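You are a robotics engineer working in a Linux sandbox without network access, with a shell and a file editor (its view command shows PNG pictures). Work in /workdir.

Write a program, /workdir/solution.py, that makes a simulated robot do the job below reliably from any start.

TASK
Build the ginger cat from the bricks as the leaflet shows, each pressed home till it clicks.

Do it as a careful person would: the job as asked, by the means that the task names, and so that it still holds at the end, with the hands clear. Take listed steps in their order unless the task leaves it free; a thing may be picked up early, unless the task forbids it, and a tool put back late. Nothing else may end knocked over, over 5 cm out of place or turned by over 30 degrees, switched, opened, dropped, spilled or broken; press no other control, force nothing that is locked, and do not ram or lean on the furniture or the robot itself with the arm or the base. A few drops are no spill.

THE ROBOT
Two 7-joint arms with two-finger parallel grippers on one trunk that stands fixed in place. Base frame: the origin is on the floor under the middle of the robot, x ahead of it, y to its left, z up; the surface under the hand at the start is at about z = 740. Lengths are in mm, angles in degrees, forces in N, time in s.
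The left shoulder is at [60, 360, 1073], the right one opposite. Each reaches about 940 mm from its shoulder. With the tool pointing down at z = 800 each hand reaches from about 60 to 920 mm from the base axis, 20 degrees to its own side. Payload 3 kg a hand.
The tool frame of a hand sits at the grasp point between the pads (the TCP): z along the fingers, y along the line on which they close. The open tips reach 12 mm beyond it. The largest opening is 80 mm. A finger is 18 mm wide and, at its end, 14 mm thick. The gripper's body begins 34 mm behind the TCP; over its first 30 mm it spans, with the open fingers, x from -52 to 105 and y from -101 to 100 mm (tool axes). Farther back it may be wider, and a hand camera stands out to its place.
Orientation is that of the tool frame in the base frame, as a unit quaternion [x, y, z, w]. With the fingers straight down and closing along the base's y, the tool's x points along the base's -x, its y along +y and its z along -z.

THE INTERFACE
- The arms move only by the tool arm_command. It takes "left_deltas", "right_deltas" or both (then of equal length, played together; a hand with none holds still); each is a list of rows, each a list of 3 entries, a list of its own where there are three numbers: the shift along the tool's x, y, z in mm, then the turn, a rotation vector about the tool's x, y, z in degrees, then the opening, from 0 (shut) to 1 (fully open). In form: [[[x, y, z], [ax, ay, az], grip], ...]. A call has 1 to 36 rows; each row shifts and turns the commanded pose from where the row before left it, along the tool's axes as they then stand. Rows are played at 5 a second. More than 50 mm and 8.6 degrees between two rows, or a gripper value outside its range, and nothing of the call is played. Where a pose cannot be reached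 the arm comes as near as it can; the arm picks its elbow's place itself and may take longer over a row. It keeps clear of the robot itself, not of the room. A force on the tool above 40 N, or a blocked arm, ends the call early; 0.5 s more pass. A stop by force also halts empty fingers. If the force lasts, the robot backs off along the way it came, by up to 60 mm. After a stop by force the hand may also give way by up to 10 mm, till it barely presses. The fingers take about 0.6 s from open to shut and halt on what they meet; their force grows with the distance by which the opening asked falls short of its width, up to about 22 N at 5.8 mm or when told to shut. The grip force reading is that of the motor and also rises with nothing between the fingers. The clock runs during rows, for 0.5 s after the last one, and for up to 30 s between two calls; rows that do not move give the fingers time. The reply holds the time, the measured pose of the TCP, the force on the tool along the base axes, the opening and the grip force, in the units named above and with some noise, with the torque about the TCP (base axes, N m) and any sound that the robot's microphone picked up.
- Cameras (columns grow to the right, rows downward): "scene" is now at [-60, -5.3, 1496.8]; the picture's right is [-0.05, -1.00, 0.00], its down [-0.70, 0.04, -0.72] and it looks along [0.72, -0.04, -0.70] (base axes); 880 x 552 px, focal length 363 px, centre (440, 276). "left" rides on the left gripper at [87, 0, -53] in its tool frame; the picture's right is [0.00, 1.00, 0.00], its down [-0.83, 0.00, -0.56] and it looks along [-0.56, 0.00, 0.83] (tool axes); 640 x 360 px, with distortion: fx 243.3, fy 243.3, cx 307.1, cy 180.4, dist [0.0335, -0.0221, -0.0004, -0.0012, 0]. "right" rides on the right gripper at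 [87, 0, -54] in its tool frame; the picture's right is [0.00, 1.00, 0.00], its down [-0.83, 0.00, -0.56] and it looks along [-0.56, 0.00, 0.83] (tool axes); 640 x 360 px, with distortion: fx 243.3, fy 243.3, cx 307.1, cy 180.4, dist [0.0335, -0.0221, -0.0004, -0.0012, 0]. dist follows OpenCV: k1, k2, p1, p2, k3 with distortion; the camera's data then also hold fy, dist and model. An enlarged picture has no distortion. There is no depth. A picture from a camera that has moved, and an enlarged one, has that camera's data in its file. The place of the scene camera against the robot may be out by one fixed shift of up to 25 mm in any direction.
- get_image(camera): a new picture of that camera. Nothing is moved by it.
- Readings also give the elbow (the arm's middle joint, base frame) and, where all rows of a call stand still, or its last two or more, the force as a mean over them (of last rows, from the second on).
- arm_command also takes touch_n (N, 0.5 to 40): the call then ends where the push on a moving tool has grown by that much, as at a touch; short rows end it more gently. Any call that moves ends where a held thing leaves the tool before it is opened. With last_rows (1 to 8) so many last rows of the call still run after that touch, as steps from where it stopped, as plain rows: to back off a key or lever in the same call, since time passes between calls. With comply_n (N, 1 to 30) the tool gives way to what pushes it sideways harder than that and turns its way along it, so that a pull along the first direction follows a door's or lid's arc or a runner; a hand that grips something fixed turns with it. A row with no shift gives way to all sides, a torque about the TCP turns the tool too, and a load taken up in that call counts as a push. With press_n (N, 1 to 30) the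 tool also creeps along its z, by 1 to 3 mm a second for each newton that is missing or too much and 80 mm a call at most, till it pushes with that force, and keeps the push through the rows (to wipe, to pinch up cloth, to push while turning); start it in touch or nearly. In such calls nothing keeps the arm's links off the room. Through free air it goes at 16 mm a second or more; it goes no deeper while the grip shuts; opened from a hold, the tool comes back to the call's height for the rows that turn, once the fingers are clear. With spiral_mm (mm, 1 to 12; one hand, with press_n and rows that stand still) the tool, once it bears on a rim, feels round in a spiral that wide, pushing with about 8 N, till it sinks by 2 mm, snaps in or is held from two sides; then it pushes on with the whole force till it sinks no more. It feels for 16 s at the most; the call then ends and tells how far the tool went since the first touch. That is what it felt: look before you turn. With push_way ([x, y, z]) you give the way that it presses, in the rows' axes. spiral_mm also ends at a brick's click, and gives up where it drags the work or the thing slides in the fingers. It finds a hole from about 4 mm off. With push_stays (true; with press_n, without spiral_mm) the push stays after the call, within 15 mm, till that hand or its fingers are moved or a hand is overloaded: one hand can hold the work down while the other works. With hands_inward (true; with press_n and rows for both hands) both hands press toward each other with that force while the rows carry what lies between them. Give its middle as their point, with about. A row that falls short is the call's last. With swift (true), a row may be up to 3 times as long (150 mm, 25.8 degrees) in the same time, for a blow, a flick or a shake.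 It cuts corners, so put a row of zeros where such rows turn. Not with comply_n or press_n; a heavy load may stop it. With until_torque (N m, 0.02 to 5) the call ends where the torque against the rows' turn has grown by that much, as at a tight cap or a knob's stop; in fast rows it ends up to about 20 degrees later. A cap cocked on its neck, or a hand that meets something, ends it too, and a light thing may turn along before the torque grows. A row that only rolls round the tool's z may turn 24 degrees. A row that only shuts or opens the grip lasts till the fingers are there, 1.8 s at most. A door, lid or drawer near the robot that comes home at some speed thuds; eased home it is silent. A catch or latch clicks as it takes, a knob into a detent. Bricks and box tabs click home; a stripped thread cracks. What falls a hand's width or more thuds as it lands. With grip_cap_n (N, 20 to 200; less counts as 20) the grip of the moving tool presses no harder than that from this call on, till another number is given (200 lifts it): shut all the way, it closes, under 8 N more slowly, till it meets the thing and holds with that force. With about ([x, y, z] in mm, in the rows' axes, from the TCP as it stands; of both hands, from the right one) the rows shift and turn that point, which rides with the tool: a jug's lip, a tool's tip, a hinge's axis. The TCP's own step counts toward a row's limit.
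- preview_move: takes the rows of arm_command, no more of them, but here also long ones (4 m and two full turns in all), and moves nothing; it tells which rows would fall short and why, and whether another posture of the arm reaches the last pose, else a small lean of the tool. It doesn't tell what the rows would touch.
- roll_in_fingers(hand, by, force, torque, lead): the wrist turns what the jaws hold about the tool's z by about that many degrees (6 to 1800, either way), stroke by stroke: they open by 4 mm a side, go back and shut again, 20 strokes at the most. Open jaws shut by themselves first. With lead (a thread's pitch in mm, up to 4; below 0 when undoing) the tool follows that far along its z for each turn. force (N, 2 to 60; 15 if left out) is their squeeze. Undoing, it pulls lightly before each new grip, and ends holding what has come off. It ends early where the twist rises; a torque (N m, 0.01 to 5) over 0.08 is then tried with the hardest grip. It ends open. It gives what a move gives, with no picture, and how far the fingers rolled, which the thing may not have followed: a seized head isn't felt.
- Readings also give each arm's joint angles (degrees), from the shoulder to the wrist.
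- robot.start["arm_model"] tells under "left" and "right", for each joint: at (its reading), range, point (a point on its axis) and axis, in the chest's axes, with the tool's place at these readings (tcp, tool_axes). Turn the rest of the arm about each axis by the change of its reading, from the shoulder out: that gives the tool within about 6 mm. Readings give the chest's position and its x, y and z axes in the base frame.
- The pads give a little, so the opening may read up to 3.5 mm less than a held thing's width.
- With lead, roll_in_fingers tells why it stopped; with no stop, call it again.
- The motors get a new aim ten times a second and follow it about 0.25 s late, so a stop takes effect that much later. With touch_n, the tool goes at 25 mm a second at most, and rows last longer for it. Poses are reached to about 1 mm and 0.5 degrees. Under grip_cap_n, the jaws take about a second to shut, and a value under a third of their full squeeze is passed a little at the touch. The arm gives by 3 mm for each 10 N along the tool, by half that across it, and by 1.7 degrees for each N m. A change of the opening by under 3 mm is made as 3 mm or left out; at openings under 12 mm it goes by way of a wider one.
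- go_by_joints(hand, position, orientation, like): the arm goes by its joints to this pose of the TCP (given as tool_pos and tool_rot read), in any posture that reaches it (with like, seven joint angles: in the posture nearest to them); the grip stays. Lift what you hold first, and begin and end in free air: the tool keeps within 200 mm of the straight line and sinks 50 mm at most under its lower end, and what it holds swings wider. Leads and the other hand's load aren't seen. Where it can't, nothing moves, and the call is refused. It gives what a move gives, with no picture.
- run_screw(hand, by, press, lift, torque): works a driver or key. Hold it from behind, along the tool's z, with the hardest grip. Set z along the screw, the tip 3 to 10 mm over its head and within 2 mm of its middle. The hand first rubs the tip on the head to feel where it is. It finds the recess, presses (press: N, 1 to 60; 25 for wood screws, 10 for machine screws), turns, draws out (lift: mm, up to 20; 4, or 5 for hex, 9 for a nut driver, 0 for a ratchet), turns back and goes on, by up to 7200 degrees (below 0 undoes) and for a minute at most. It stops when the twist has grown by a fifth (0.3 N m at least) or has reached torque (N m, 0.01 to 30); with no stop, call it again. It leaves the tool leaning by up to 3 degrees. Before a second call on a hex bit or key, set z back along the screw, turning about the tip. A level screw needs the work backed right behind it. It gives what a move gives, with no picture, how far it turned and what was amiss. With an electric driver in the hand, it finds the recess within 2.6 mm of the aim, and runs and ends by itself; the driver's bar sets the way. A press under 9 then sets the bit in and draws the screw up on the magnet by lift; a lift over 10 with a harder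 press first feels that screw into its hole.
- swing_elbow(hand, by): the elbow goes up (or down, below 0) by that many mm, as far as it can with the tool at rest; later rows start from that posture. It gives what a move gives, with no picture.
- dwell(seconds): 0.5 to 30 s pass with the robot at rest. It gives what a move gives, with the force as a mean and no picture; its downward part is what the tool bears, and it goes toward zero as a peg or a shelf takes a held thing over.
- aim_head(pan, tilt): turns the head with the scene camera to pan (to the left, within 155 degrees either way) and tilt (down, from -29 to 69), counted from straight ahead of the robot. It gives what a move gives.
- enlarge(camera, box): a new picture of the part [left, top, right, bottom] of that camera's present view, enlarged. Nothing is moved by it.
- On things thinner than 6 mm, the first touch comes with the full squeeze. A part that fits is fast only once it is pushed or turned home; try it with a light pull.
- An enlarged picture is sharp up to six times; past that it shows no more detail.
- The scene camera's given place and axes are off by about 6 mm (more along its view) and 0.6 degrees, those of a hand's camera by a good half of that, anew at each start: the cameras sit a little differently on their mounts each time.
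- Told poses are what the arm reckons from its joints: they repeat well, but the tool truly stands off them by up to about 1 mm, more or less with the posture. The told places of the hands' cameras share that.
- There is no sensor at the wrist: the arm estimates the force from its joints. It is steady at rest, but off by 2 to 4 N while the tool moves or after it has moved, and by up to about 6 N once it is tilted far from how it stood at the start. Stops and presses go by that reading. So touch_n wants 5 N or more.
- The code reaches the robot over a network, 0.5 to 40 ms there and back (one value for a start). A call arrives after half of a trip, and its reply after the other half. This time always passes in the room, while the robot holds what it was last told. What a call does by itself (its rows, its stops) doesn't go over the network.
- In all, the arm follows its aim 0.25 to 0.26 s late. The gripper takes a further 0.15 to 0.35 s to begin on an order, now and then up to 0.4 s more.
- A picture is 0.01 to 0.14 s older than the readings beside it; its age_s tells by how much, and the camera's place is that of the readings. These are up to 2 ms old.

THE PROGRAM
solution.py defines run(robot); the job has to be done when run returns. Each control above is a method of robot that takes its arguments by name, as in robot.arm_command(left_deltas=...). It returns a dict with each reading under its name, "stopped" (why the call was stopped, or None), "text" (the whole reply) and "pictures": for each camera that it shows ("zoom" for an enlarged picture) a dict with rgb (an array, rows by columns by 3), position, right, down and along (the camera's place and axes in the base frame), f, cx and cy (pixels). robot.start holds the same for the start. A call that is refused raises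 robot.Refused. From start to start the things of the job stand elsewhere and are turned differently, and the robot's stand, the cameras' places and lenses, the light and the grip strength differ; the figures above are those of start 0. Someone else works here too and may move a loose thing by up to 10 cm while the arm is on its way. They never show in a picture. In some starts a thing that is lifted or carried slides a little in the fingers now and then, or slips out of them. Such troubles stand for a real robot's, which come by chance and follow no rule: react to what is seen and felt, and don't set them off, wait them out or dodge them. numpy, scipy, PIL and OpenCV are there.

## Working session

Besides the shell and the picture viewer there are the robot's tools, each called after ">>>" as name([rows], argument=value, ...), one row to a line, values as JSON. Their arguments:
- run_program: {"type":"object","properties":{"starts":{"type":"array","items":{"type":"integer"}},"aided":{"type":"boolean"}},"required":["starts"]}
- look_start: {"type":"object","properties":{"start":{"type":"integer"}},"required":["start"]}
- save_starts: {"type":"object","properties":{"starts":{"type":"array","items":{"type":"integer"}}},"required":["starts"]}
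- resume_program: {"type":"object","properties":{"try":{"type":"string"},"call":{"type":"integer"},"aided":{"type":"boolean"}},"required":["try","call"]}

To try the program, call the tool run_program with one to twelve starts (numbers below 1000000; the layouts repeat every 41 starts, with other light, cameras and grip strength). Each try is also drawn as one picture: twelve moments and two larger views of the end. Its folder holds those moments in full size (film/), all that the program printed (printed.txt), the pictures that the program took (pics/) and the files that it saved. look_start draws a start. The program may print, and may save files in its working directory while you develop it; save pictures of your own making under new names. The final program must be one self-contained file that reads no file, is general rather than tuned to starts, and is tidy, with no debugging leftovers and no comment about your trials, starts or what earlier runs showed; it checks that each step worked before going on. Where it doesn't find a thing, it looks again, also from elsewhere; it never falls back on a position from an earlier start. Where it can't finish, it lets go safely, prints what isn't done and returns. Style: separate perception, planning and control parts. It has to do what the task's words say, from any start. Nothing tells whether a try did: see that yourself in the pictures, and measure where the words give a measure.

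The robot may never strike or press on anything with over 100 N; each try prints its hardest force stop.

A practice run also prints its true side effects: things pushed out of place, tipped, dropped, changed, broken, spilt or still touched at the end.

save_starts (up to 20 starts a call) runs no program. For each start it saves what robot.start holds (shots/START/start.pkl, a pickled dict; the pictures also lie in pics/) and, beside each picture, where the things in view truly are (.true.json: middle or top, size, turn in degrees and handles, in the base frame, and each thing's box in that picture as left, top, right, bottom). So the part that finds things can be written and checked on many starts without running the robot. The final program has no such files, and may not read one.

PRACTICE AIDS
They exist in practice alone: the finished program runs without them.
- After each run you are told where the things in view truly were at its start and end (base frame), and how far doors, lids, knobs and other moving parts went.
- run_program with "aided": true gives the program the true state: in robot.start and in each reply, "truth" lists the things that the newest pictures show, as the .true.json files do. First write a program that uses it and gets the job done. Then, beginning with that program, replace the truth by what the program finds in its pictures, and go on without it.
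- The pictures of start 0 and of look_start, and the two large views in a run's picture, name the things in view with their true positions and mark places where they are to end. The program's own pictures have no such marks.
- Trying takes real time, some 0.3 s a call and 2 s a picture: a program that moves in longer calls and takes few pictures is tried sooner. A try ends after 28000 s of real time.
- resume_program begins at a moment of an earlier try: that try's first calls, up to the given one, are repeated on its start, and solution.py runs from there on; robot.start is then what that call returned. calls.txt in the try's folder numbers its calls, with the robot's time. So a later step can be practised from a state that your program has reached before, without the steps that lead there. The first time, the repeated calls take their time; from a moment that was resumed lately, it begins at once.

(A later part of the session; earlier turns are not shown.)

```bash
cd /workdir; cat src/e_calib.py src/f_sight.py; cat dev/tail.py dev/build.sh dev/sum.sh
```

```text
# ======================================================================================
# Perception: the cameras' true places
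# ======================================================================================

def solve_camera(sightings, doubt, base, base_doubt):
    """A camera's correction, the base's pose and the misfit, from where the base seemed to be.

    sightings: pairs of the camera's told pose and the base's pose in the camera's frame.
    doubt: how far the camera's place (mm) and axes (degrees) may be off.
    base, base_doubt: where the base is thought to be, and how far that may be off.
    """
    marks = box((-80, 80), (-48, 48), [FLAT])
    spreads = np.r_[np.repeat(doubt, 3), base_doubt, base_doubt, min(base_doubt, 1.0), base_doubt]

    def unpack(values):
        placed = level_pose(*base[:2, 3] + values[6:8], TABLE_Z + values[8], yaw_of(base) + values[9])
        return from_vector(values[:6]), placed

    def misfit(values):
        correction, placed = unpack(values)
        errors = [apply(told @ correction @ seen, marks) - apply(placed, marks) for told, seen in sightings]
        return np.r_[np.ravel(errors) / 0.5, values / spreads]

    solution = least_squares(misfit, np.zeros(10))
    return *unpack(solution.x), 0.5 * np.sqrt(np.mean(solution.fun[:-10] ** 2))


def facing_like(pose, reference):
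    """The bare base looks the same when turned half round; this picks the nearer of the two."""
    return pose if abs(wrap(yaw_of(pose) - yaw_of(reference))) < 90 else pose @ turn(z=180)


# ======================================================================================
# Perception: what is known of the table, and the looks that keep it up to date
# ======================================================================================

class Trouble(Exception):
    """Something is not as expected. place: where to look, if that is known."""

    def __init__(self, message, place=None):
        super().__init__(message)
        self.place = place


class Table:
    """The base with the pieces built so far, the loose pieces and the leaflet."""

    def __init__(self):
        self.base = None
        self.built = 0
        self.pieces = []
        self.leaflet = None

    def cat(self, count=None):
        parts = cat_parts(self.built if count is None else count)
        return [kind.bounds.moved(self.base @ seat) for kind, seat in parts]

    def stand(self):
        return [] if self.leaflet is None else [LEAFLET_STAND.moved(self.leaflet)]

    def obstacles(self, without=None, count=None):
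        return self.cat(count) + self.stand() + [piece.bounds for piece in self.pieces if piece is not without]

    def known(self):
        """Kind and pose of every piece whose place is known."""
        built = [(kind, self.base @ seat) for kind, seat in cat_parts(self.built)]
        return built + [(piece.kind, piece.pose) for piece in self.pieces]

    def missing(self):
        """The kinds of which more are needed than are known to lie about."""
        needed = Counter(step.kind for step in STEPS[self.built:])
        return list(needed - Counter(piece.kind for piece in self.pieces))

    def note(self, seen):
        """Takes in pieces that were just seen; they replace what was thought to lie there."""
        for piece in seen:
            self.pieces = [old for old in self.pieces if not piece.overlaps(old)] + [piece]


class Sight:
    """Takes pictures and reads the table's state from them."""

    def __init__(self, robot, arms, table):
        self.robot, self.arms, self.table = robot, arms, table
        self.lenses, self.mounts, self.corrections = {}, {}, {}
        for name, picture in robot.start["pictures"].items():
            self.lenses[name] = picture["rgb"].shape[1::-1], (picture["cx"], picture["cy"]), picture["f"]
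            self.mounts[name] = inverse(self.carrier(name)) @ camera_pose(picture)
            self.corrections[name] = np.eye(4)

    # ---- taking pictures

    def carrier(self, name):
        return self.arms[name].pose if name in self.arms else np.eye(4)

    def pixels(self, name, points):
        """Where a camera's whole picture would show these points now."""
        _, centre, focal_length = self.lenses[name]
        local = apply(inverse(self.carrier(name) @ self.mounts[name] @ self.corrections[name]), points)
        return centre + focal_length * local[:, :2] / np.maximum(local[:, 2:], 20)

    def enlarge(self, name, pixels):
        """A view of the part of a camera's picture that holds these pixels."""
        size = np.array(self.lenses[name][0])
        low, high = pixels.min(axis=0).clip(0, size), pixels.max(axis=0).clip(0, size)
        span = size * max(np.max((high - low) / size), 1 / 5)
        corner = np.clip((low + high - span) / 2, 0, size - span)
        reply = self.robot.enlarge(camera=name, box=[int(round(edge)) for edge in (*corner, *corner + span)])
        view = View(reply["pictures"]["zoom"], self.corrections[name])
        if name in self.arms:
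            view.tool = self.arms[name].pose = view.told @ inverse(self.mounts[name])
            view.blockers = [solid.moved(view.tool) for solid in finger_solids(self.arms[name].gap)]
        return view

    def look(self, name, points):
        return self.enlarge(name, self.pixels(name, points))

    def overview(self, name="scene"):
        return self.look(name, box((520, 1080), (-420, 280), (TABLE_Z, TABLE_Z + 120)))

    # ---- the table as a whole

    def sight_base(self, name, margin, height_doubt):
        """The camera's told pose and the bare base as this camera sees it, for solve_camera."""
        x, y = BASE.half + margin
        view = self.look(name, apply(self.table.base, box((-x, x), (-y, y), [0])))
        fit = find_base(view, 0, height_doubt)
        return fit and (view.told, inverse(view.pose) @ facing_like(fit.pose, self.table.base))

    def follow_base(self, name):
        """Takes note if the base has been moved."""
        table = self.table
        fit = find_base(self.look(name, apply(table.base, square(170, (0, 90)))), table.built)
        if fit:
            seen = facing_like(fit.pose, table.base)
            if gap(seen, table.base) > 3 or abs(wrap(yaw_of(seen) - yaw_of(table.base))) > 1.5:
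                table.base = seen

    def survey(self):
        """Finds the leaflet and the loose pieces with the scene camera; the arms are out of the way."""
        table, overview = self.table, self.overview()
        leaflet = find_leaflet(overview)
        if leaflet:
            table.leaflet = leaflet.pose
        overview = overview.behind(table.cat())
        table.pieces = [piece for piece in table.pieces
                        if not piece.standing or not overview.shows(piece.corners, -np.inf).all()]
        pixels = self.pixels("scene", box((520, 1010), (-600, 450), [TABLE_Z]))
        low, high, size = pixels.min(axis=0), pixels.max(axis=0), np.array([205, 128])
        counts = np.ceil((high - low - size) / (size - (50, 35))).clip(min=0).astype(int) + 1
        for corner in itertools.product(*map(np.linspace, low, high - size, counts)):
            self.read_pieces(self.enlarge("scene", np.array([corner, corner + size])))

    # ---- loose pieces

    def read_pieces(self, view):
        """Notes the pieces in a view that stand on the table."""
        table = self.table
        others = table.cat() + table.stand() + [piece.bounds for piece in table.pieces if not piece.standing]
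        seen = find_pieces(view, [solid.corners for solid in others])
        table.note(seen)
        return seen

    def read_stray(self, view, kind, guesses):
        """Notes a piece of this kind in a view, however it lies."""
        piece = find_stray(view, kind, self.table.known(), guesses)
        self.table.pieces += [piece] if piece else []
        return piece

    def look_at_piece(self, side, piece):
        """The piece as the hand's camera finds it now, near where it was, or None."""
        view = self.look(side, piece.corners.mean(axis=0) * [1, 1, 0] + square(piece.radius + 35, [piece.pose[2, 3]]))
        self.table.pieces.remove(piece)
        for seen in self.read_pieces(view) if piece.standing else ():
            if seen.kind == piece.kind and gap(seen.pose, piece.pose) < 20:
                if seen.support > 0.68:
                    return seen
                self.table.pieces.remove(seen)
        return self.read_stray(view, piece.kind, [piece.pose]) if piece.kind in self.table.missing() else None

    def look_for_missing(self, side, place):
        """Looks for the missing pieces round a place."""
        table = self.table
        view = self.look(side, place + square(130))
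        self.read_pieces(view)
        view.blockers += table.stand()
        colours = Colours(view)
        for kind in table.missing():
            patches = stray_blobs(view, colours, kind, table.known())
            spots = [view.on_level(centre_of(blob), TABLE_Z + BRICK / 2) for blob in patches]
            for spot in sorted(spots, key=lambda spot: np.linalg.norm(spot - place))[:3]:
                close = self.look(side, spot + square(np.linalg.norm(kind.half) + 30))
                if self.read_stray(close, kind, ()):
                    break

    # ---- the piece in hand, and its seat

    @staticmethod
    def read_hold(view, kind, hold):
        """The pose of a held piece in the tool frame; between the pads it can only slide and swing."""
        across = np.abs(hold[1, :3]) > 0.7
        fits = []
        for swing in (0, 9):
            fitter = EdgeFitter(view, piece_model(kind), view.tool @ hold)
            fitter.search(np.r_[np.where(across, 1.6, 6.4), np.where(across, swing, 0)])
            fitter.refine(np.r_[np.where(across, 1.0, 3.0), np.where(across, 0.5 + swing / 3, 0.5)])
            fits.append(fitter.result())
        fit = fits[int(fits[1].support > fits[0].support + 0.06)]
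        return Fit(inverse(view.tool) @ fit.pose, fit.support, fit.shown)

    def read_cat(self, view):
        """Notes where the cat is in a close view of it."""
        fitter = EdgeFitter(view, cat_model(self.table.built), self.table.base).search((5, 5, 0, 0, 0, 2))
        fit = fitter.refine((9, 9, 2, 0, 0, 9)).result()
        if fit.support < 0.5:
            self.follow_base("right")
            raise Trouble("the cat is not where it was")
        self.table.base = fit.pose

    def view_of_seat(self, step, pose):
        """A view of a piece at this pose together with the cat round its seat."""
        around = apply(self.table.base @ step.seat @ turn(z=step.yaw), box((-24, 60), (-45, 45), [0]))
        return self.look("right", np.vstack([apply(pose, step.kind.bounds.corners), around]))

    def look_at_seat(self, step, hold):
        """Finds the held piece and the cat in one picture. Gives the hold."""
        view = self.view_of_seat(step, self.arms["right"].pose @ hold)
        held = self.read_hold(view.behind(self.table.cat()), step.kind, hold)
        if held.support < 0.45:
            raise Trouble("the {} is not in the fingers as it was taken".format(step.kind))
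        self.read_cat(view.behind([step.kind.bounds.moved(view.tool @ held.pose)]))
        return held.pose

    def rise_on_seat(self, step):
        """How far over its seat a piece stands that was let go there; None if it is not there."""
        seat = self.table.base @ step.seat
        view = self.view_of_seat(step, seat)
        self.read_cat(view.behind([step.kind.bounds.moved(seat)]))
        seat = self.table.base @ step.seat
        fitter = EdgeFitter(view.behind(self.table.cat()), piece_model(step.kind), shift(z=1.6) @ seat)
        fit = fitter.search((0, 0, 3.2, 0, 0, 0)).refine((0.05, 0.05, 9, 0.2, 0.2, 0.1)).result()
        return fit.pose[2, 3] - seat[2, 3] if fit.support > 0.5 else None


# ---- development logging (not in the final program)
import time as _time, pickle as _pickle, traceback as _tb, os as _os
np.set_printoptions(precision=2, suppress=True, linewidth=220)
_LOG = []
_N = [0]
def log(*a):
    with open('log.txt', 'a') as f:
        print('[%d]' % _N[0], *a, file=f)
class _Spy:
    def __init__(s, robot):
        s._r = robot; s.start = robot.start; s.Refused = robot.Refused; s.last = robot.start
    def __getattr__(s, name):
        fn = getattr(s._r, name)
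        def call(**kw):
            try: r = fn(**kw)
            except s.Refused as e:
                log('REFUSED', name, e); raise
            _N[0] += 1; s.last = r
            if name == 'arm_command':
                h = 'left' if 'left_deltas' in kw else 'right'
                T = shift(*r[h + '_tool_pos']); T[:3, :3] = Rotation.from_quat(r[h + '_tool_rot']).as_matrix()
                log('   cmd', h[0], len(kw[h + '_deltas']), 't%.0f' % r['clock'], tool_numbers(T, h), 'F', r.get(h + '_mean force', r[h + '_force']), 'o', r[h + '_opening'], r[h + '_grip_force'],
                    {k: v for k, v in kw.items() if 'deltas' not in k} or '', r.get('stopped') or '', r.get('heard') or '')
            return r
        return call
def _fmt(x):
    if isinstance(x, np.ndarray) and x.shape == (4, 4): return str(np.r_[x[:3, 3], yaw_of(x), x[2, :2] * 57.3])
    if isinstance(x, Piece): return '<%s %s %.2f>' % (x.kind, _fmt(x.pose), x.support)
    if isinstance(x, Fit): return '<fit %s sup %.2f shown %.2f>' % (_fmt(x.pose), x.support, x.shown)
    if isinstance(x, Step): return 'step%d %s' % (STEPS.index(x), x.kind)
    if isinstance(x, Grasp): return '<grasp %s %s open %s cost %.1f>' % (x.side, tool_numbers(x.tool, x.side), x.opening, x.cost)
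    if isinstance(x, Move): return '<%s %s %s end %s>' % (x.action, _fmt(x.piece), _fmt(x.grasp), None if x.end is None else tool_numbers(x.end, x.grasp.side))
    if isinstance(x, (list, tuple)): return '[' + ', '.join(map(_fmt, x)) + ']'
    if isinstance(x, View): return 'view'
    return str(x)
def _trace(cls, *names, result=False):
    for name in names:
        def make(fn, name):
            def w(self, *a, **k):
                if not result: log(name, *map(_fmt, a))
                r = fn(self, *a, **k)
                if result: log(' ', name, '->', _fmt(r))
                return r
            return w
        if hasattr(cls, name): setattr(cls, name, make(getattr(cls, name), name))
_trace(Builder, 'add', 'carry', 'set_down', 'push', 'seek', 'recover', 'empty_hand', 'press_on_top', 'seat')
_trace(Sight, 'look_at_piece', 'rise_on_seat', 'read_stray', result=True)
_trace(Arm, 'press', result=True)
_read_hold = Sight.read_hold
def _rh(view, kind, hold):
    r = _read_hold(view, kind, hold); log('  read_hold', 'slid', to_vector(inverse(hold) @ r.pose), 'sup %.2f shown %.2f' % (r.support, r.shown)); return r
Sight.read_hold = staticmethod(_rh)
_follow = Sight.follow_base
def _fb(self, name):
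    b = self.table.base; _follow(self, name); log('  follow_base', name, to_vector(inverse(b) @ self.table.base))
Sight.follow_base = _fb
_seat = Sight.look_at_seat
def _look_at_seat(self, step, hold):
    b = self.table.base
    hold = _seat(self, step, hold)
    with open('seats.pkl', 'ab') as f: _pickle.dump(dict(n=_N[0], step=STEPS.index(step), hold=hold, base=self.table.base), f)
    log('  seat hold', _fmt(hold), 'base moved', to_vector(inverse(b) @ self.table.base), 'rel', to_vector(inverse(self.table.base @ step.seat) @ self.arms['right'].pose @ hold))
    return hold
Sight.look_at_seat = _look_at_seat
_solve = solve_camera
def solve_camera(*a):
    r = _solve(*a); log('  camera', len(a[0]), to_vector(r[0]), _fmt(r[1]), '%.2f' % r[2]); return r
_survey = Sight.survey
def _surv(self):
    _survey(self); log('survey', len(self.table.pieces), 'leaflet', _fmt(self.table.leaflet), '\n    ' + '\n    '.join(map(_fmt, self.table.pieces)))
Sight.survey = _surv
_enl = Sight.enlarge
def _enlarge(self, name, pixels):
    v = _enl(self, name, pixels)
    with open('views.pkl', 'ab') as f:
        _pickle.dump(dict(n=_N[0], name=name, corr=self.corrections[name], tool=v.tool, gap=self.arms[name].gap if name in self.arms else 0, base=self.table.base, built=self.table.built,
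                          leaflet=self.table.leaflet, pieces=[(KINDS.index(p.kind), p.pose) for p in self.table.pieces]), f)
    return v
Sight.enlarge = _enlarge
_Trouble_init = Trouble.__init__
def _ti(self, *a):
    _Trouble_init(self, *a); log('TROUBLE', *a)
Trouble.__init__ = _ti
import io as _io, base64 as _b64, zlib as _zlib
class _P(_pickle.Pickler):
    def persistent_id(s, o):
        if isinstance(o, _Spy): return 'robot'
        if isinstance(o, type) and o.__name__ == 'Refused': return 'Refused'
        if isinstance(o, type) and globals().get(o.__name__) is o and o.__name__ not in ('Rotation', 'ConvexHull'): return o.__name__
def checkpoint(builder, label, **extra):
    b = _io.BytesIO(); _P(b).dump((builder, extra))
    with open('states.pkl', 'ab') as f: _pickle.dump((_N[0], label, _zlib.compress(b.getvalue())), f)
    log('CHECKPOINT', label)
def _restore(blob, robot):
    class U(_pickle.Unpickler):
        def persistent_load(s, i): return robot if i == 'robot' else robot.Refused if i == 'Refused' else globals()[i]
    return U(_io.BytesIO(_zlib.decompress(blob))).load()
_advance = Builder.advance
def _adv(self):
    checkpoint(self, 'advance %d' % self.table.built); return _advance(self)
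Builder.advance = _adv
_STATE = None
def _entry(builder, **extra):
    t = builder.build(); builder.finish(); print('built', builder.table.built, builder.doubts, t)
_run = run
def run(robot):
    try:
        if _STATE:
            _N[0] = _STATE[0]; builder, extra = _restore(_b64.b64decode(_STATE[1]), _Spy(robot)); _entry(builder, **extra)
        else: _run(_Spy(robot))
    except Exception as e:
        log(_tb.format_exc()); print('EXC', repr(e))
_play = Arm.play
def _pl(self, poses, **o):
    r = _play(self, poses, **o); e = to_vector(inverse(poses[-1]) @ self.pose)
    log('      err', self.pose[:3, 3] - poses[-1][:3, 3], e[3:]); return r
Arm.play = _pl
#!/bin/bash
cd /workdir; cat src/*.py > dev/lib.py
if [ "$1" = final ]; then cp dev/lib.py solution.py; else cat dev/lib.py dev/tail.py "$@" > solution.py; fi
python3 -c "import sys; sys.path.insert(0,'/workdir'); import solution"
#!/bin/bash
# compact view of a run's log
d=$(ls -d /workdir/runs/$1* | head -1)
awk '/      err/{next} / seat step/{p=1; f=""; next} /cmd/{ if(p){ match($0,/F \[[^]]*\]/); s=substr($0,RSTART+3,RLENGTH-4); n=split(s,a,","); match($0,/\[ *[0-9.]+ +[-0-9.]+ +[0-9.]+/); split(substr($0,RSTART+1,RLENGTH-1),b," "); f=f sprintf(" %.0f@%s",a[3],b[3]); if($0~/click/) f=f "*"; } else if ($0~/stop|click|thud/) print; next} {if(p){print "      forces" f; p=0}} /CHECK|camera|^    </{next} {print}' $d/log.txt | sed -E 's/ +/ /g' | cut -c1-${2:-190}
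```

```bash
cd /workdir; cat src/g_plan.py
```

```text
# ======================================================================================
# Planning: clearances and grasps
# ======================================================================================

APPROACH = 70.0
PAD_MIDDLE = 3.3
LOW_TIPS, HIGH_TIPS = 1.2, 6.5
PITCHES = (0, -15, 15, -26, 25, 33, -34, 40, -42)


def edge_balls(solids, spacing, radius):
    """Balls along the edges of these bodies."""
    points = [np.linspace(start, end, int(np.linalg.norm(end - start) / spacing) + 2)
              for solid in solids for start, end, _, _ in solid.edges()]
    return np.insert(np.unique(np.vstack(points).round(3), axis=0), 3, radius, axis=1)


@lru_cache(maxsize=None)
def hand_balls(opening):
    return np.vstack([edge_balls(finger_solids(opening), 5, 1.0), HAND_BALLS])


@lru_cache(maxsize=None)
def piece_balls(kind):
    return edge_balls([kind.bounds], 8, 0.0)


def moved_balls(pose, balls):
    return np.column_stack([apply(pose, balls[:, :3]), balls[:, 3]])


def lowest(balls):
    return (balls[:, 2] - balls[:, 3]).min()


class Room:
    """Tells how far the robot keeps from a set of obstacles."""

    def __init__(self, solids):
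        most = max(len(solid.planes) for solid in solids)
        self.planes = np.array([np.resize(solid.planes, (most, 4)) for solid in solids])

    def distances(self, points):
        return (self.planes[..., :3] @ points.T + self.planes[..., 3:]).max(axis=1).min(axis=0)

    def clearance(self, balls):
        return (self.distances(balls[:, :3]) - balls[:, 3]).min()

    def for_arm(self, side, tool, opening):
        """The clearance of fingers, gripper, wrist and forearm, also from the table top."""
        wrist = wrist_of(tool, side)
        forearm = [[*wrist + share * (SHOULDER[side] - wrist), 68] for share in (0, 0.1, 0.2, 0.3)]
        balls = np.vstack([moved_balls(tool, hand_balls(opening)), forearm])
        return min(self.clearance(balls), lowest(balls[balls[:, 3] > 5]) - TABLE_Z)

    def for_approach(self, side, tool, opening):
        """The clearance on the way in along the fingers; below 0 also if that is out of reach."""
        least = np.inf if reach_left(tool, side) > 6 else -np.inf
        for back in (0, 20, APPROACH):
            if least > 0:
                least = min(least, self.for_arm(side, tool @ shift(z=-back), opening))
        return least


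@dataclass
class Grasp:
    """A way to take a piece, or with no width to push it. hold: the piece's pose in the tool frame."""
    side: str
    tool: np.ndarray
    hold: np.ndarray
    width: float
    cost: float
    opening: float = 0.0


def fitted(grasp, room):
    """The grasp with an opening that keeps clear of the neighbours, or None."""
    for spare, cost in ((12, 0), (6, 8)) if grasp.width else ((0, 0),):
        opening = round(grasp.width + spare)
        clearance = room.for_approach(grasp.side, grasp.tool, opening)
        if clearance > 0.1:
            return replace(grasp, opening=opening, cost=grasp.cost + cost + 2 * max(0, 4 - clearance))
    return None


def building_grasps(piece, step):
    """The grasps from which the right hand can set a piece on the cat.

    The fingers close across the cat, with the camera on the side of its head.
    """
    kind = piece.kind
    tips = HIGH_TIPS if kind.height == BRICK else LOW_TIPS
    hold = inverse(turn(z=180 - step.yaw) @ shift(-step.grip_at, 0, tips + TIP) @ DOWN)
    for yaw in range(0, 360, kind.period) if piece.standing else ():
        tool = piece.pose @ turn(z=yaw) @ inverse(hold)
        yield Grasp("right", tool, hold, 2 * kind.half[1], abs(tool_numbers(tool, "right")[3] - 60) / 40)


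def fingers_have_room(step, hold):
    """Whether the fingers stay off the neighbour and off what lies under a piece that they hold so."""
    corners = apply(turn(z=step.yaw) @ inverse(hold), finger_solids(0)[0].corners)
    floor = -0.6 if step.bricks_below else STUD_HEIGHT
    return corners[:, 2].min() > floor and (corners[:, 0] * step.beside).max() < step.kind.half[0] + 0.5


def fingertips_on(step):
    """The tool's pose, in a piece's frame, with the shut fingers on the part of its top that bears on studs."""
    along = step.kind.studs[0, 0] if step.kind.form == "slope" else step.grip_at
    return shift(along, 0, step.kind.bounds.corners[:, 2].max() + TIP) @ turn(z=180 - step.yaw) @ DOWN


def level_axes(piece):
    """The headings of those of a piece's long and cross axes that lie about level, both ways."""
    axes = [axis for axis in piece.pose[:3, :2].T if abs(axis[2]) < 0.45]
    return [heading(axis * way) for axis in axes for way in (1, -1)]


def lifted_to(tool, height):
    """The shift that brings the lowest corner of the fingers to this height."""
    return shift(z=height - apply(tool, finger_solids(0)[0].corners)[:, 2].min())


def plain_grasps(piece, skews=(0,), shares=(0, -0.2, 0.2), pitches=PITCHES):
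    """The grasps of either hand on a piece, however it lies. Taken askew, it turns as the fingers shut."""
    corners = piece.corners
    middle = apply(piece.pose, piece.kind.body.corners).mean(axis=0)
    for closing, skew in itertools.product(level_axes(piece), skews):
        frame = shift(*middle) @ turn(z=closing + skew - 90)
        length, width, _ = np.ptp(apply(inverse(frame), corners), axis=0)
        for pitch, share, rise in itertools.product(pitches, shares, (0, 6)) if width + 12 <= WIDEST else ():
            tool = frame @ shift(x=share * length) @ DOWN @ turn(y=pitch) @ shift(z=-PAD_MIDDLE)
            tool = shift(z=max(lifted_to(tool, corners[:, 2].min() + LOW_TIPS)[2, 3], 0) + rise) @ tool
            hold = inverse(tool) @ piece.pose
            if piece.kind.body.distance(apply(inverse(hold), [0, 0, PAD_MIDDLE])) < 7.5:
                cost = 0.5 * abs(pitch) + 0.6 * abs(share) * length + 0.1 * width + rise + 0.5 * abs(skew)
                yield from (Grasp(side, tool, hold, width, cost) for side in SHOULDER)


def strained_grasps(piece):
    """Grasps for a piece at the very end of the reach: askew, or by its end."""
    return plain_grasps(piece, (0, -12, 12, -24, 24), (0, -0.2, 0.2, -0.36, 0.36), (-26, 25, 33, 40))


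def fingertip_poses(piece, way):
    """Hands, poses of their fingertips over a piece, and costs, for moving it on this heading."""
    frame = shift(*piece.corners.mean(axis=0)) @ turn(z=way)
    width = np.ptp(apply(inverse(frame), piece.corners)[:, 1])
    for yaw, pitch, share in itertools.product(range(0, 360, 30), PITCHES, (0, -0.25, 0.25)):
        tool = frame @ shift(y=share * width) @ turn(z=yaw) @ DOWN @ turn(y=pitch) @ shift(9 * np.sign(pitch), 0, -TIP)
        cost = 0.3 * abs(pitch) + 60 * abs(share) + 8 * bool(yaw % 90)
        yield from ((side, tool, cost) for side in SHOULDER if reach_left(tool, side) > 0)


def pushes(piece, way):
    """Poses of the shut fingers behind a piece, from which they push it on this heading."""
    heights, own = piece.corners[:, 2], Room([piece.bounds])
    back = shift(*apply(turn(z=way), [-3, 0, 0]))
    for side, tool, cost in fingertip_poses(piece, way):
        tool = lifted_to(tool, max(heights.max() - 11, heights.min() + 2)) @ tool
        while own.clearance(moved_balls(tool, hand_balls(0))) < 2:
            tool, cost = back @ tool, cost + 0.6
        yield Grasp(side, tool, None, 0, cost)


def drags(piece, way):
    """Poses of the shut fingers bearing on a piece's top, from which they draw it on this heading."""
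    for side, tool, cost in fingertip_poses(piece, way):
        yield Grasp(side, lifted_to(tool, piece.corners[:, 2].max() - 2.8) @ tool, None, 0, cost)


def remoteness(pose):
    return min(gap(pose, shift(*shoulder)) for shoulder in SHOULDER.values())


def settled(kind, pose):
    """A piece after it has come to stand on the table under this pose."""
    return Piece(kind, level_pose(*pose[:2, 3], TABLE_Z, yaw_of(pose)))


def letting_go(kind, grasp):
    """The cost and the tool's pose, over the origin, of letting a piece go as upright as can be."""
    options = []
    for pitch in PITCHES + (48, 58, 69, 80):
        tool = DOWN @ turn(y=pitch)
        piece_height = -apply(tool @ grasp.hold, piece_model(kind).corners)[:, 2].min()
        hand_height = max(4 - lowest(moved_balls(tool, HAND_BALLS)), lifted_to(tool, 0.9)[2, 3])
        tilt, fall = tilt_of(tool @ grasp.hold), max(hand_height - piece_height, 0)
        cost = tilt + 1.5 * fall + 100 * (tilt > 78)
        options.append((cost, shift(z=TABLE_Z + piece_height + fall + 0.3) @ tool))
    return min(options, key=lambda option: option[0])


# ======================================================================================
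# Planning: what to do next
# ======================================================================================

@dataclass
class Move:
    """A piece is added to the cat, or carried or pushed till the tool is at the pose end."""
    action: str
    piece: Piece
    grasp: Grasp
    end: np.ndarray = None


class Planner:
    """Chooses moves, free places and ways from what is known of the table."""

    def __init__(self, table):
        self.table = table
        self.ground = None
        self.spots = None
        self.failed = []
        self.crowded = None

    def mark_out_ground(self):
        """Pieces are set down only among the places where things lay, so surely on the table."""
        places = [piece.pose[:2, 3] for piece in self.table.pieces]
        places = np.vstack([*places, apply(self.table.base, square(110))[:, :2]])
        self.ground = Solid([(*place, TABLE_Z + up) for place in places for up in (-99, 99)])
        grid = box(*map(np.arange, places.min(axis=0), places.max(axis=0), (15, 15)), [TABLE_Z + 3])
        self.spots = grid[self.ground.distance(grid) < 0]

    def due(self, kind):
        """The last step for which a piece of this kind is wanted."""
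        return max(index for index, step in enumerate(STEPS) if step.kind == kind)

    def usable(self, grasps, room):
        """Those of these grasps that have room and have not failed before, the plainest first."""
        for grasp in sorted(grasps, key=lambda grasp: grasp.cost):
            if not any(np.abs(to_vector(inverse(tool) @ grasp.tool)).max() < 5 for tool in self.failed):
                yield from filter(None, [fitted(grasp, room)])

    def best_building_grasp(self, piece, index, room):
        grasps = self.usable(building_grasps(piece, STEPS[index]), room)
        return min(grasps, key=lambda grasp: grasp.cost, default=None)

    def add(self, piece):
        """The move that adds this piece to the cat straight from where it lies, or None."""
        if piece.kind == STEPS[self.table.built].kind:
            grasp = self.best_building_grasp(piece, self.table.built, Room(self.table.obstacles(piece)))
            return grasp and Move("add", piece, grasp)
        return None

    def free_spots(self, piece, room):
        """The spots within the right hand's reach with room round this piece, near and roomy ones first."""
        free = room.distances(self.spots) - piece.radius
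        cost = np.linalg.norm(self.spots - piece.pose[:3, 3], axis=1) - 8 * np.minimum(free, 35)
        good = (free > 8) & (np.linalg.norm(self.spots - SHOULDER["right"], axis=1) < 840)
        if self.crowded is not None and self.crowded.kind != piece.kind:
            good &= np.linalg.norm(self.spots - self.crowded.pose[:3, 3], axis=1) > 140
        return [self.spots[index, :2] for index in np.argsort(cost) if good[index]]

    def set_down(self, piece, grasps):
        """The carry by one of these grasps to where the piece can be taken for building, or None."""
        index = self.table.built if piece.kind == STEPS[self.table.built].kind else self.due(piece.kind)
        room, later = (Room(self.table.obstacles(piece, count)) for count in (None, max(index, self.table.built)))
        releases = [(grasp, letting_go(piece.kind, grasp)[1]) for grasp in grasps]
        spots = self.free_spots(piece, room) if grasps else []
        for spot in spots[:20] + spots[20::8]:
            for change, (grasp, release) in itertools.product(sorted(range(-150, 181, 30), key=abs), releases):
                let_go = turn(z=tool_numbers(grasp.tool, grasp.side)[3] + change) @ release
                end = shift(*spot - apply(let_go @ grasp.hold, piece_model(piece.kind).middle)[:2]) @ let_go
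                if room.for_approach(grasp.side, end, grasp.opening) < 2.5:
                    continue
                after = self.best_building_grasp(settled(piece.kind, end @ grasp.hold), index, later)
                if tilt_of(end @ grasp.hold) > 45 or after and after.cost < 5:
                    return Move("carry", piece, grasp, end)
        return None

    def carry(self, piece, grasps_of=plain_grasps):
        grasps = [replace(grasp, cost=grasp.cost + (0 if piece.standing else 2 * letting_go(piece.kind, grasp)[0]))
                  for grasp in grasps_of(piece) if reach_left(grasp.tool, grasp.side) > 0]
        grasps = itertools.islice(self.usable(grasps, Room(self.table.obstacles(piece))), 12)
        return self.set_down(piece, sorted(grasps, key=lambda grasp: grasp.cost)[:6])

    def push(self, piece, starts_of=pushes):
        """The shortest push to where the piece can be taken, else one that brings it nearer, else None."""
        room = Room(self.table.obstacles(piece))
        balls = moved_balls(piece.pose, piece_balls(piece.kind))
        needed = min(2.0, room.clearance(balls) - 1)
        headings = [axis + change for axis in level_axes(piece)[:1] for change in range(0, 360, 90)]
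        ways = {way: list(itertools.islice(self.usable(starts_of(piece, way), room), 12)) for way in headings}
        best, nearest = None, remoteness(piece.pose) - 12
        for distance, way in itertools.product(range(10, 131, 10), headings):
            travel = shift(*apply(turn(z=way), [distance, 0, 0]))
            moved = Piece(piece.kind, travel @ piece.pose)
            free = room.clearance(moved_balls(travel, balls)) > needed and self.ground.distance(moved.pose[:3, 3]) < 25
            ways[way] = [start for start in ways[way] if free and room.for_approach(start.side, travel @ start.tool, 0) > 1]
            if ways[way] and distance > 10:
                move = Move("push", piece, ways[way][0], travel @ ways[way][0].tool)
                easy = (grasp for grasp in plain_grasps(moved, shares=[0]) if reach_left(grasp.tool, grasp.side) > 20)
                if any(self.usable(easy, room)):
                    return move
                if remoteness(moved.pose) < nearest:
                    best, nearest = move, remoteness(moved.pose)
        return best

    def move_for(self, *pieces):
        """The plainest move that can be made with any of these pieces, or None."""
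        plans = (self.add, self.carry, self.push, partial(self.carry, grasps_of=strained_grasps),
                 partial(self.push, starts_of=drags))
        return next(filter(None, (plan(piece) for plan in plans for piece in pieces)), None)

    def walled_in(self, piece):
        """Whether the cat will have grown too tall beside this piece by the time it is wanted."""
        room = Room(self.table.cat(self.due(piece.kind)))
        grasps = plain_grasps(piece, shares=[0], pitches=(0, -15, 15))
        return gap(piece.pose, self.table.base) < 240 and not any(self.usable(grasps, room))

    def next_move(self):
        """First fallen and walled-in pieces, then the leaflet's next one, or else what lies in its way."""
        table, wanted = self.table, STEPS[self.table.built].kind
        self.crowded = None
        pieces = sorted(table.pieces, key=lambda piece: gap(piece.pose, table.base))
        alike = [piece for piece in pieces if piece.kind == wanted]
        move = self.move_for(*(piece for piece in pieces if not piece.standing))
        move = move or self.move_for(*filter(self.walled_in, pieces))
        move = move or self.move_for(*alike)
        for self.crowded in () if move else alike:
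            near = [piece for piece in pieces if 0 < gap(piece.pose, self.crowded.pose) < 135]
            move = self.move_for(*sorted(near, key=lambda piece: gap(piece.pose, self.crowded.pose)))
            if move:
                break
        if not move:
            raise Trouble(("there is no way to take the {}" if alike else "no {} is in sight").format(wanted))
        return move

    def search_places(self):
        """Places from round which all of the ground can be seen, those near the cat first."""
        low, high = self.spots.min(axis=0)[:2] + 60, self.spots.max(axis=0)[:2] - 60
        places = box(*map(np.linspace, low, high, np.ceil((high - low) / 220).astype(int) + 1), [TABLE_Z])
        return sorted(places, key=lambda place: gap(shift(*place), self.table.base))

    def stands(self, place):
        """Hands and poses from which their camera sees a place: from the front, and from either side."""
        room = Room(self.table.obstacles())
        side = "left" if place[1] > 120 else "right"
        out = outward(shift(*place), side)
        for yaw in heading(out) + np.array([0, -80, 80]) * OUTWARD[side]:
            tools = [tool_pose((*place[:2] - back * out, TABLE_Z + height), yaw)
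                     for height in range(110, 291, 30) for back in (0, 40, 80, 120)]
            good = (tool for tool in tools if reach_left(tool, side) > 10 and room.for_arm(side, tool, WIDEST) > 30)
            yield from ((side, tool) for tool in itertools.islice(good, 1))

    def way(self, side, start, goal, opening, load=None):
        """Poses to pass on the way between two poses: no higher than the things between them ask."""
        room = Room(self.table.obstacles())
        margin = 30 if len(self.table.missing()) > (load is not None) else 12
        for height in np.arange(min(start[2, 3], goal[2, 3]), TABLE_Z + 330, 15):
            ends = [shift(z=max(height - pose[2, 3], 0)) @ pose for pose in (start, goal)]
            poses = tool_path(*ends, side, np.linspace(0, 1, 25))
            clear = np.array([room.for_arm(side, pose, opening) for pose in poses])
            if load is not None:
                clear = np.minimum(clear, [room.clearance(moved_balls(pose, load)) for pose in poses])
            if clear.min() >= max(min(margin, clear[0] - 1, clear[-1] - 1), 4):
                break
        return [*ends, goal]
```

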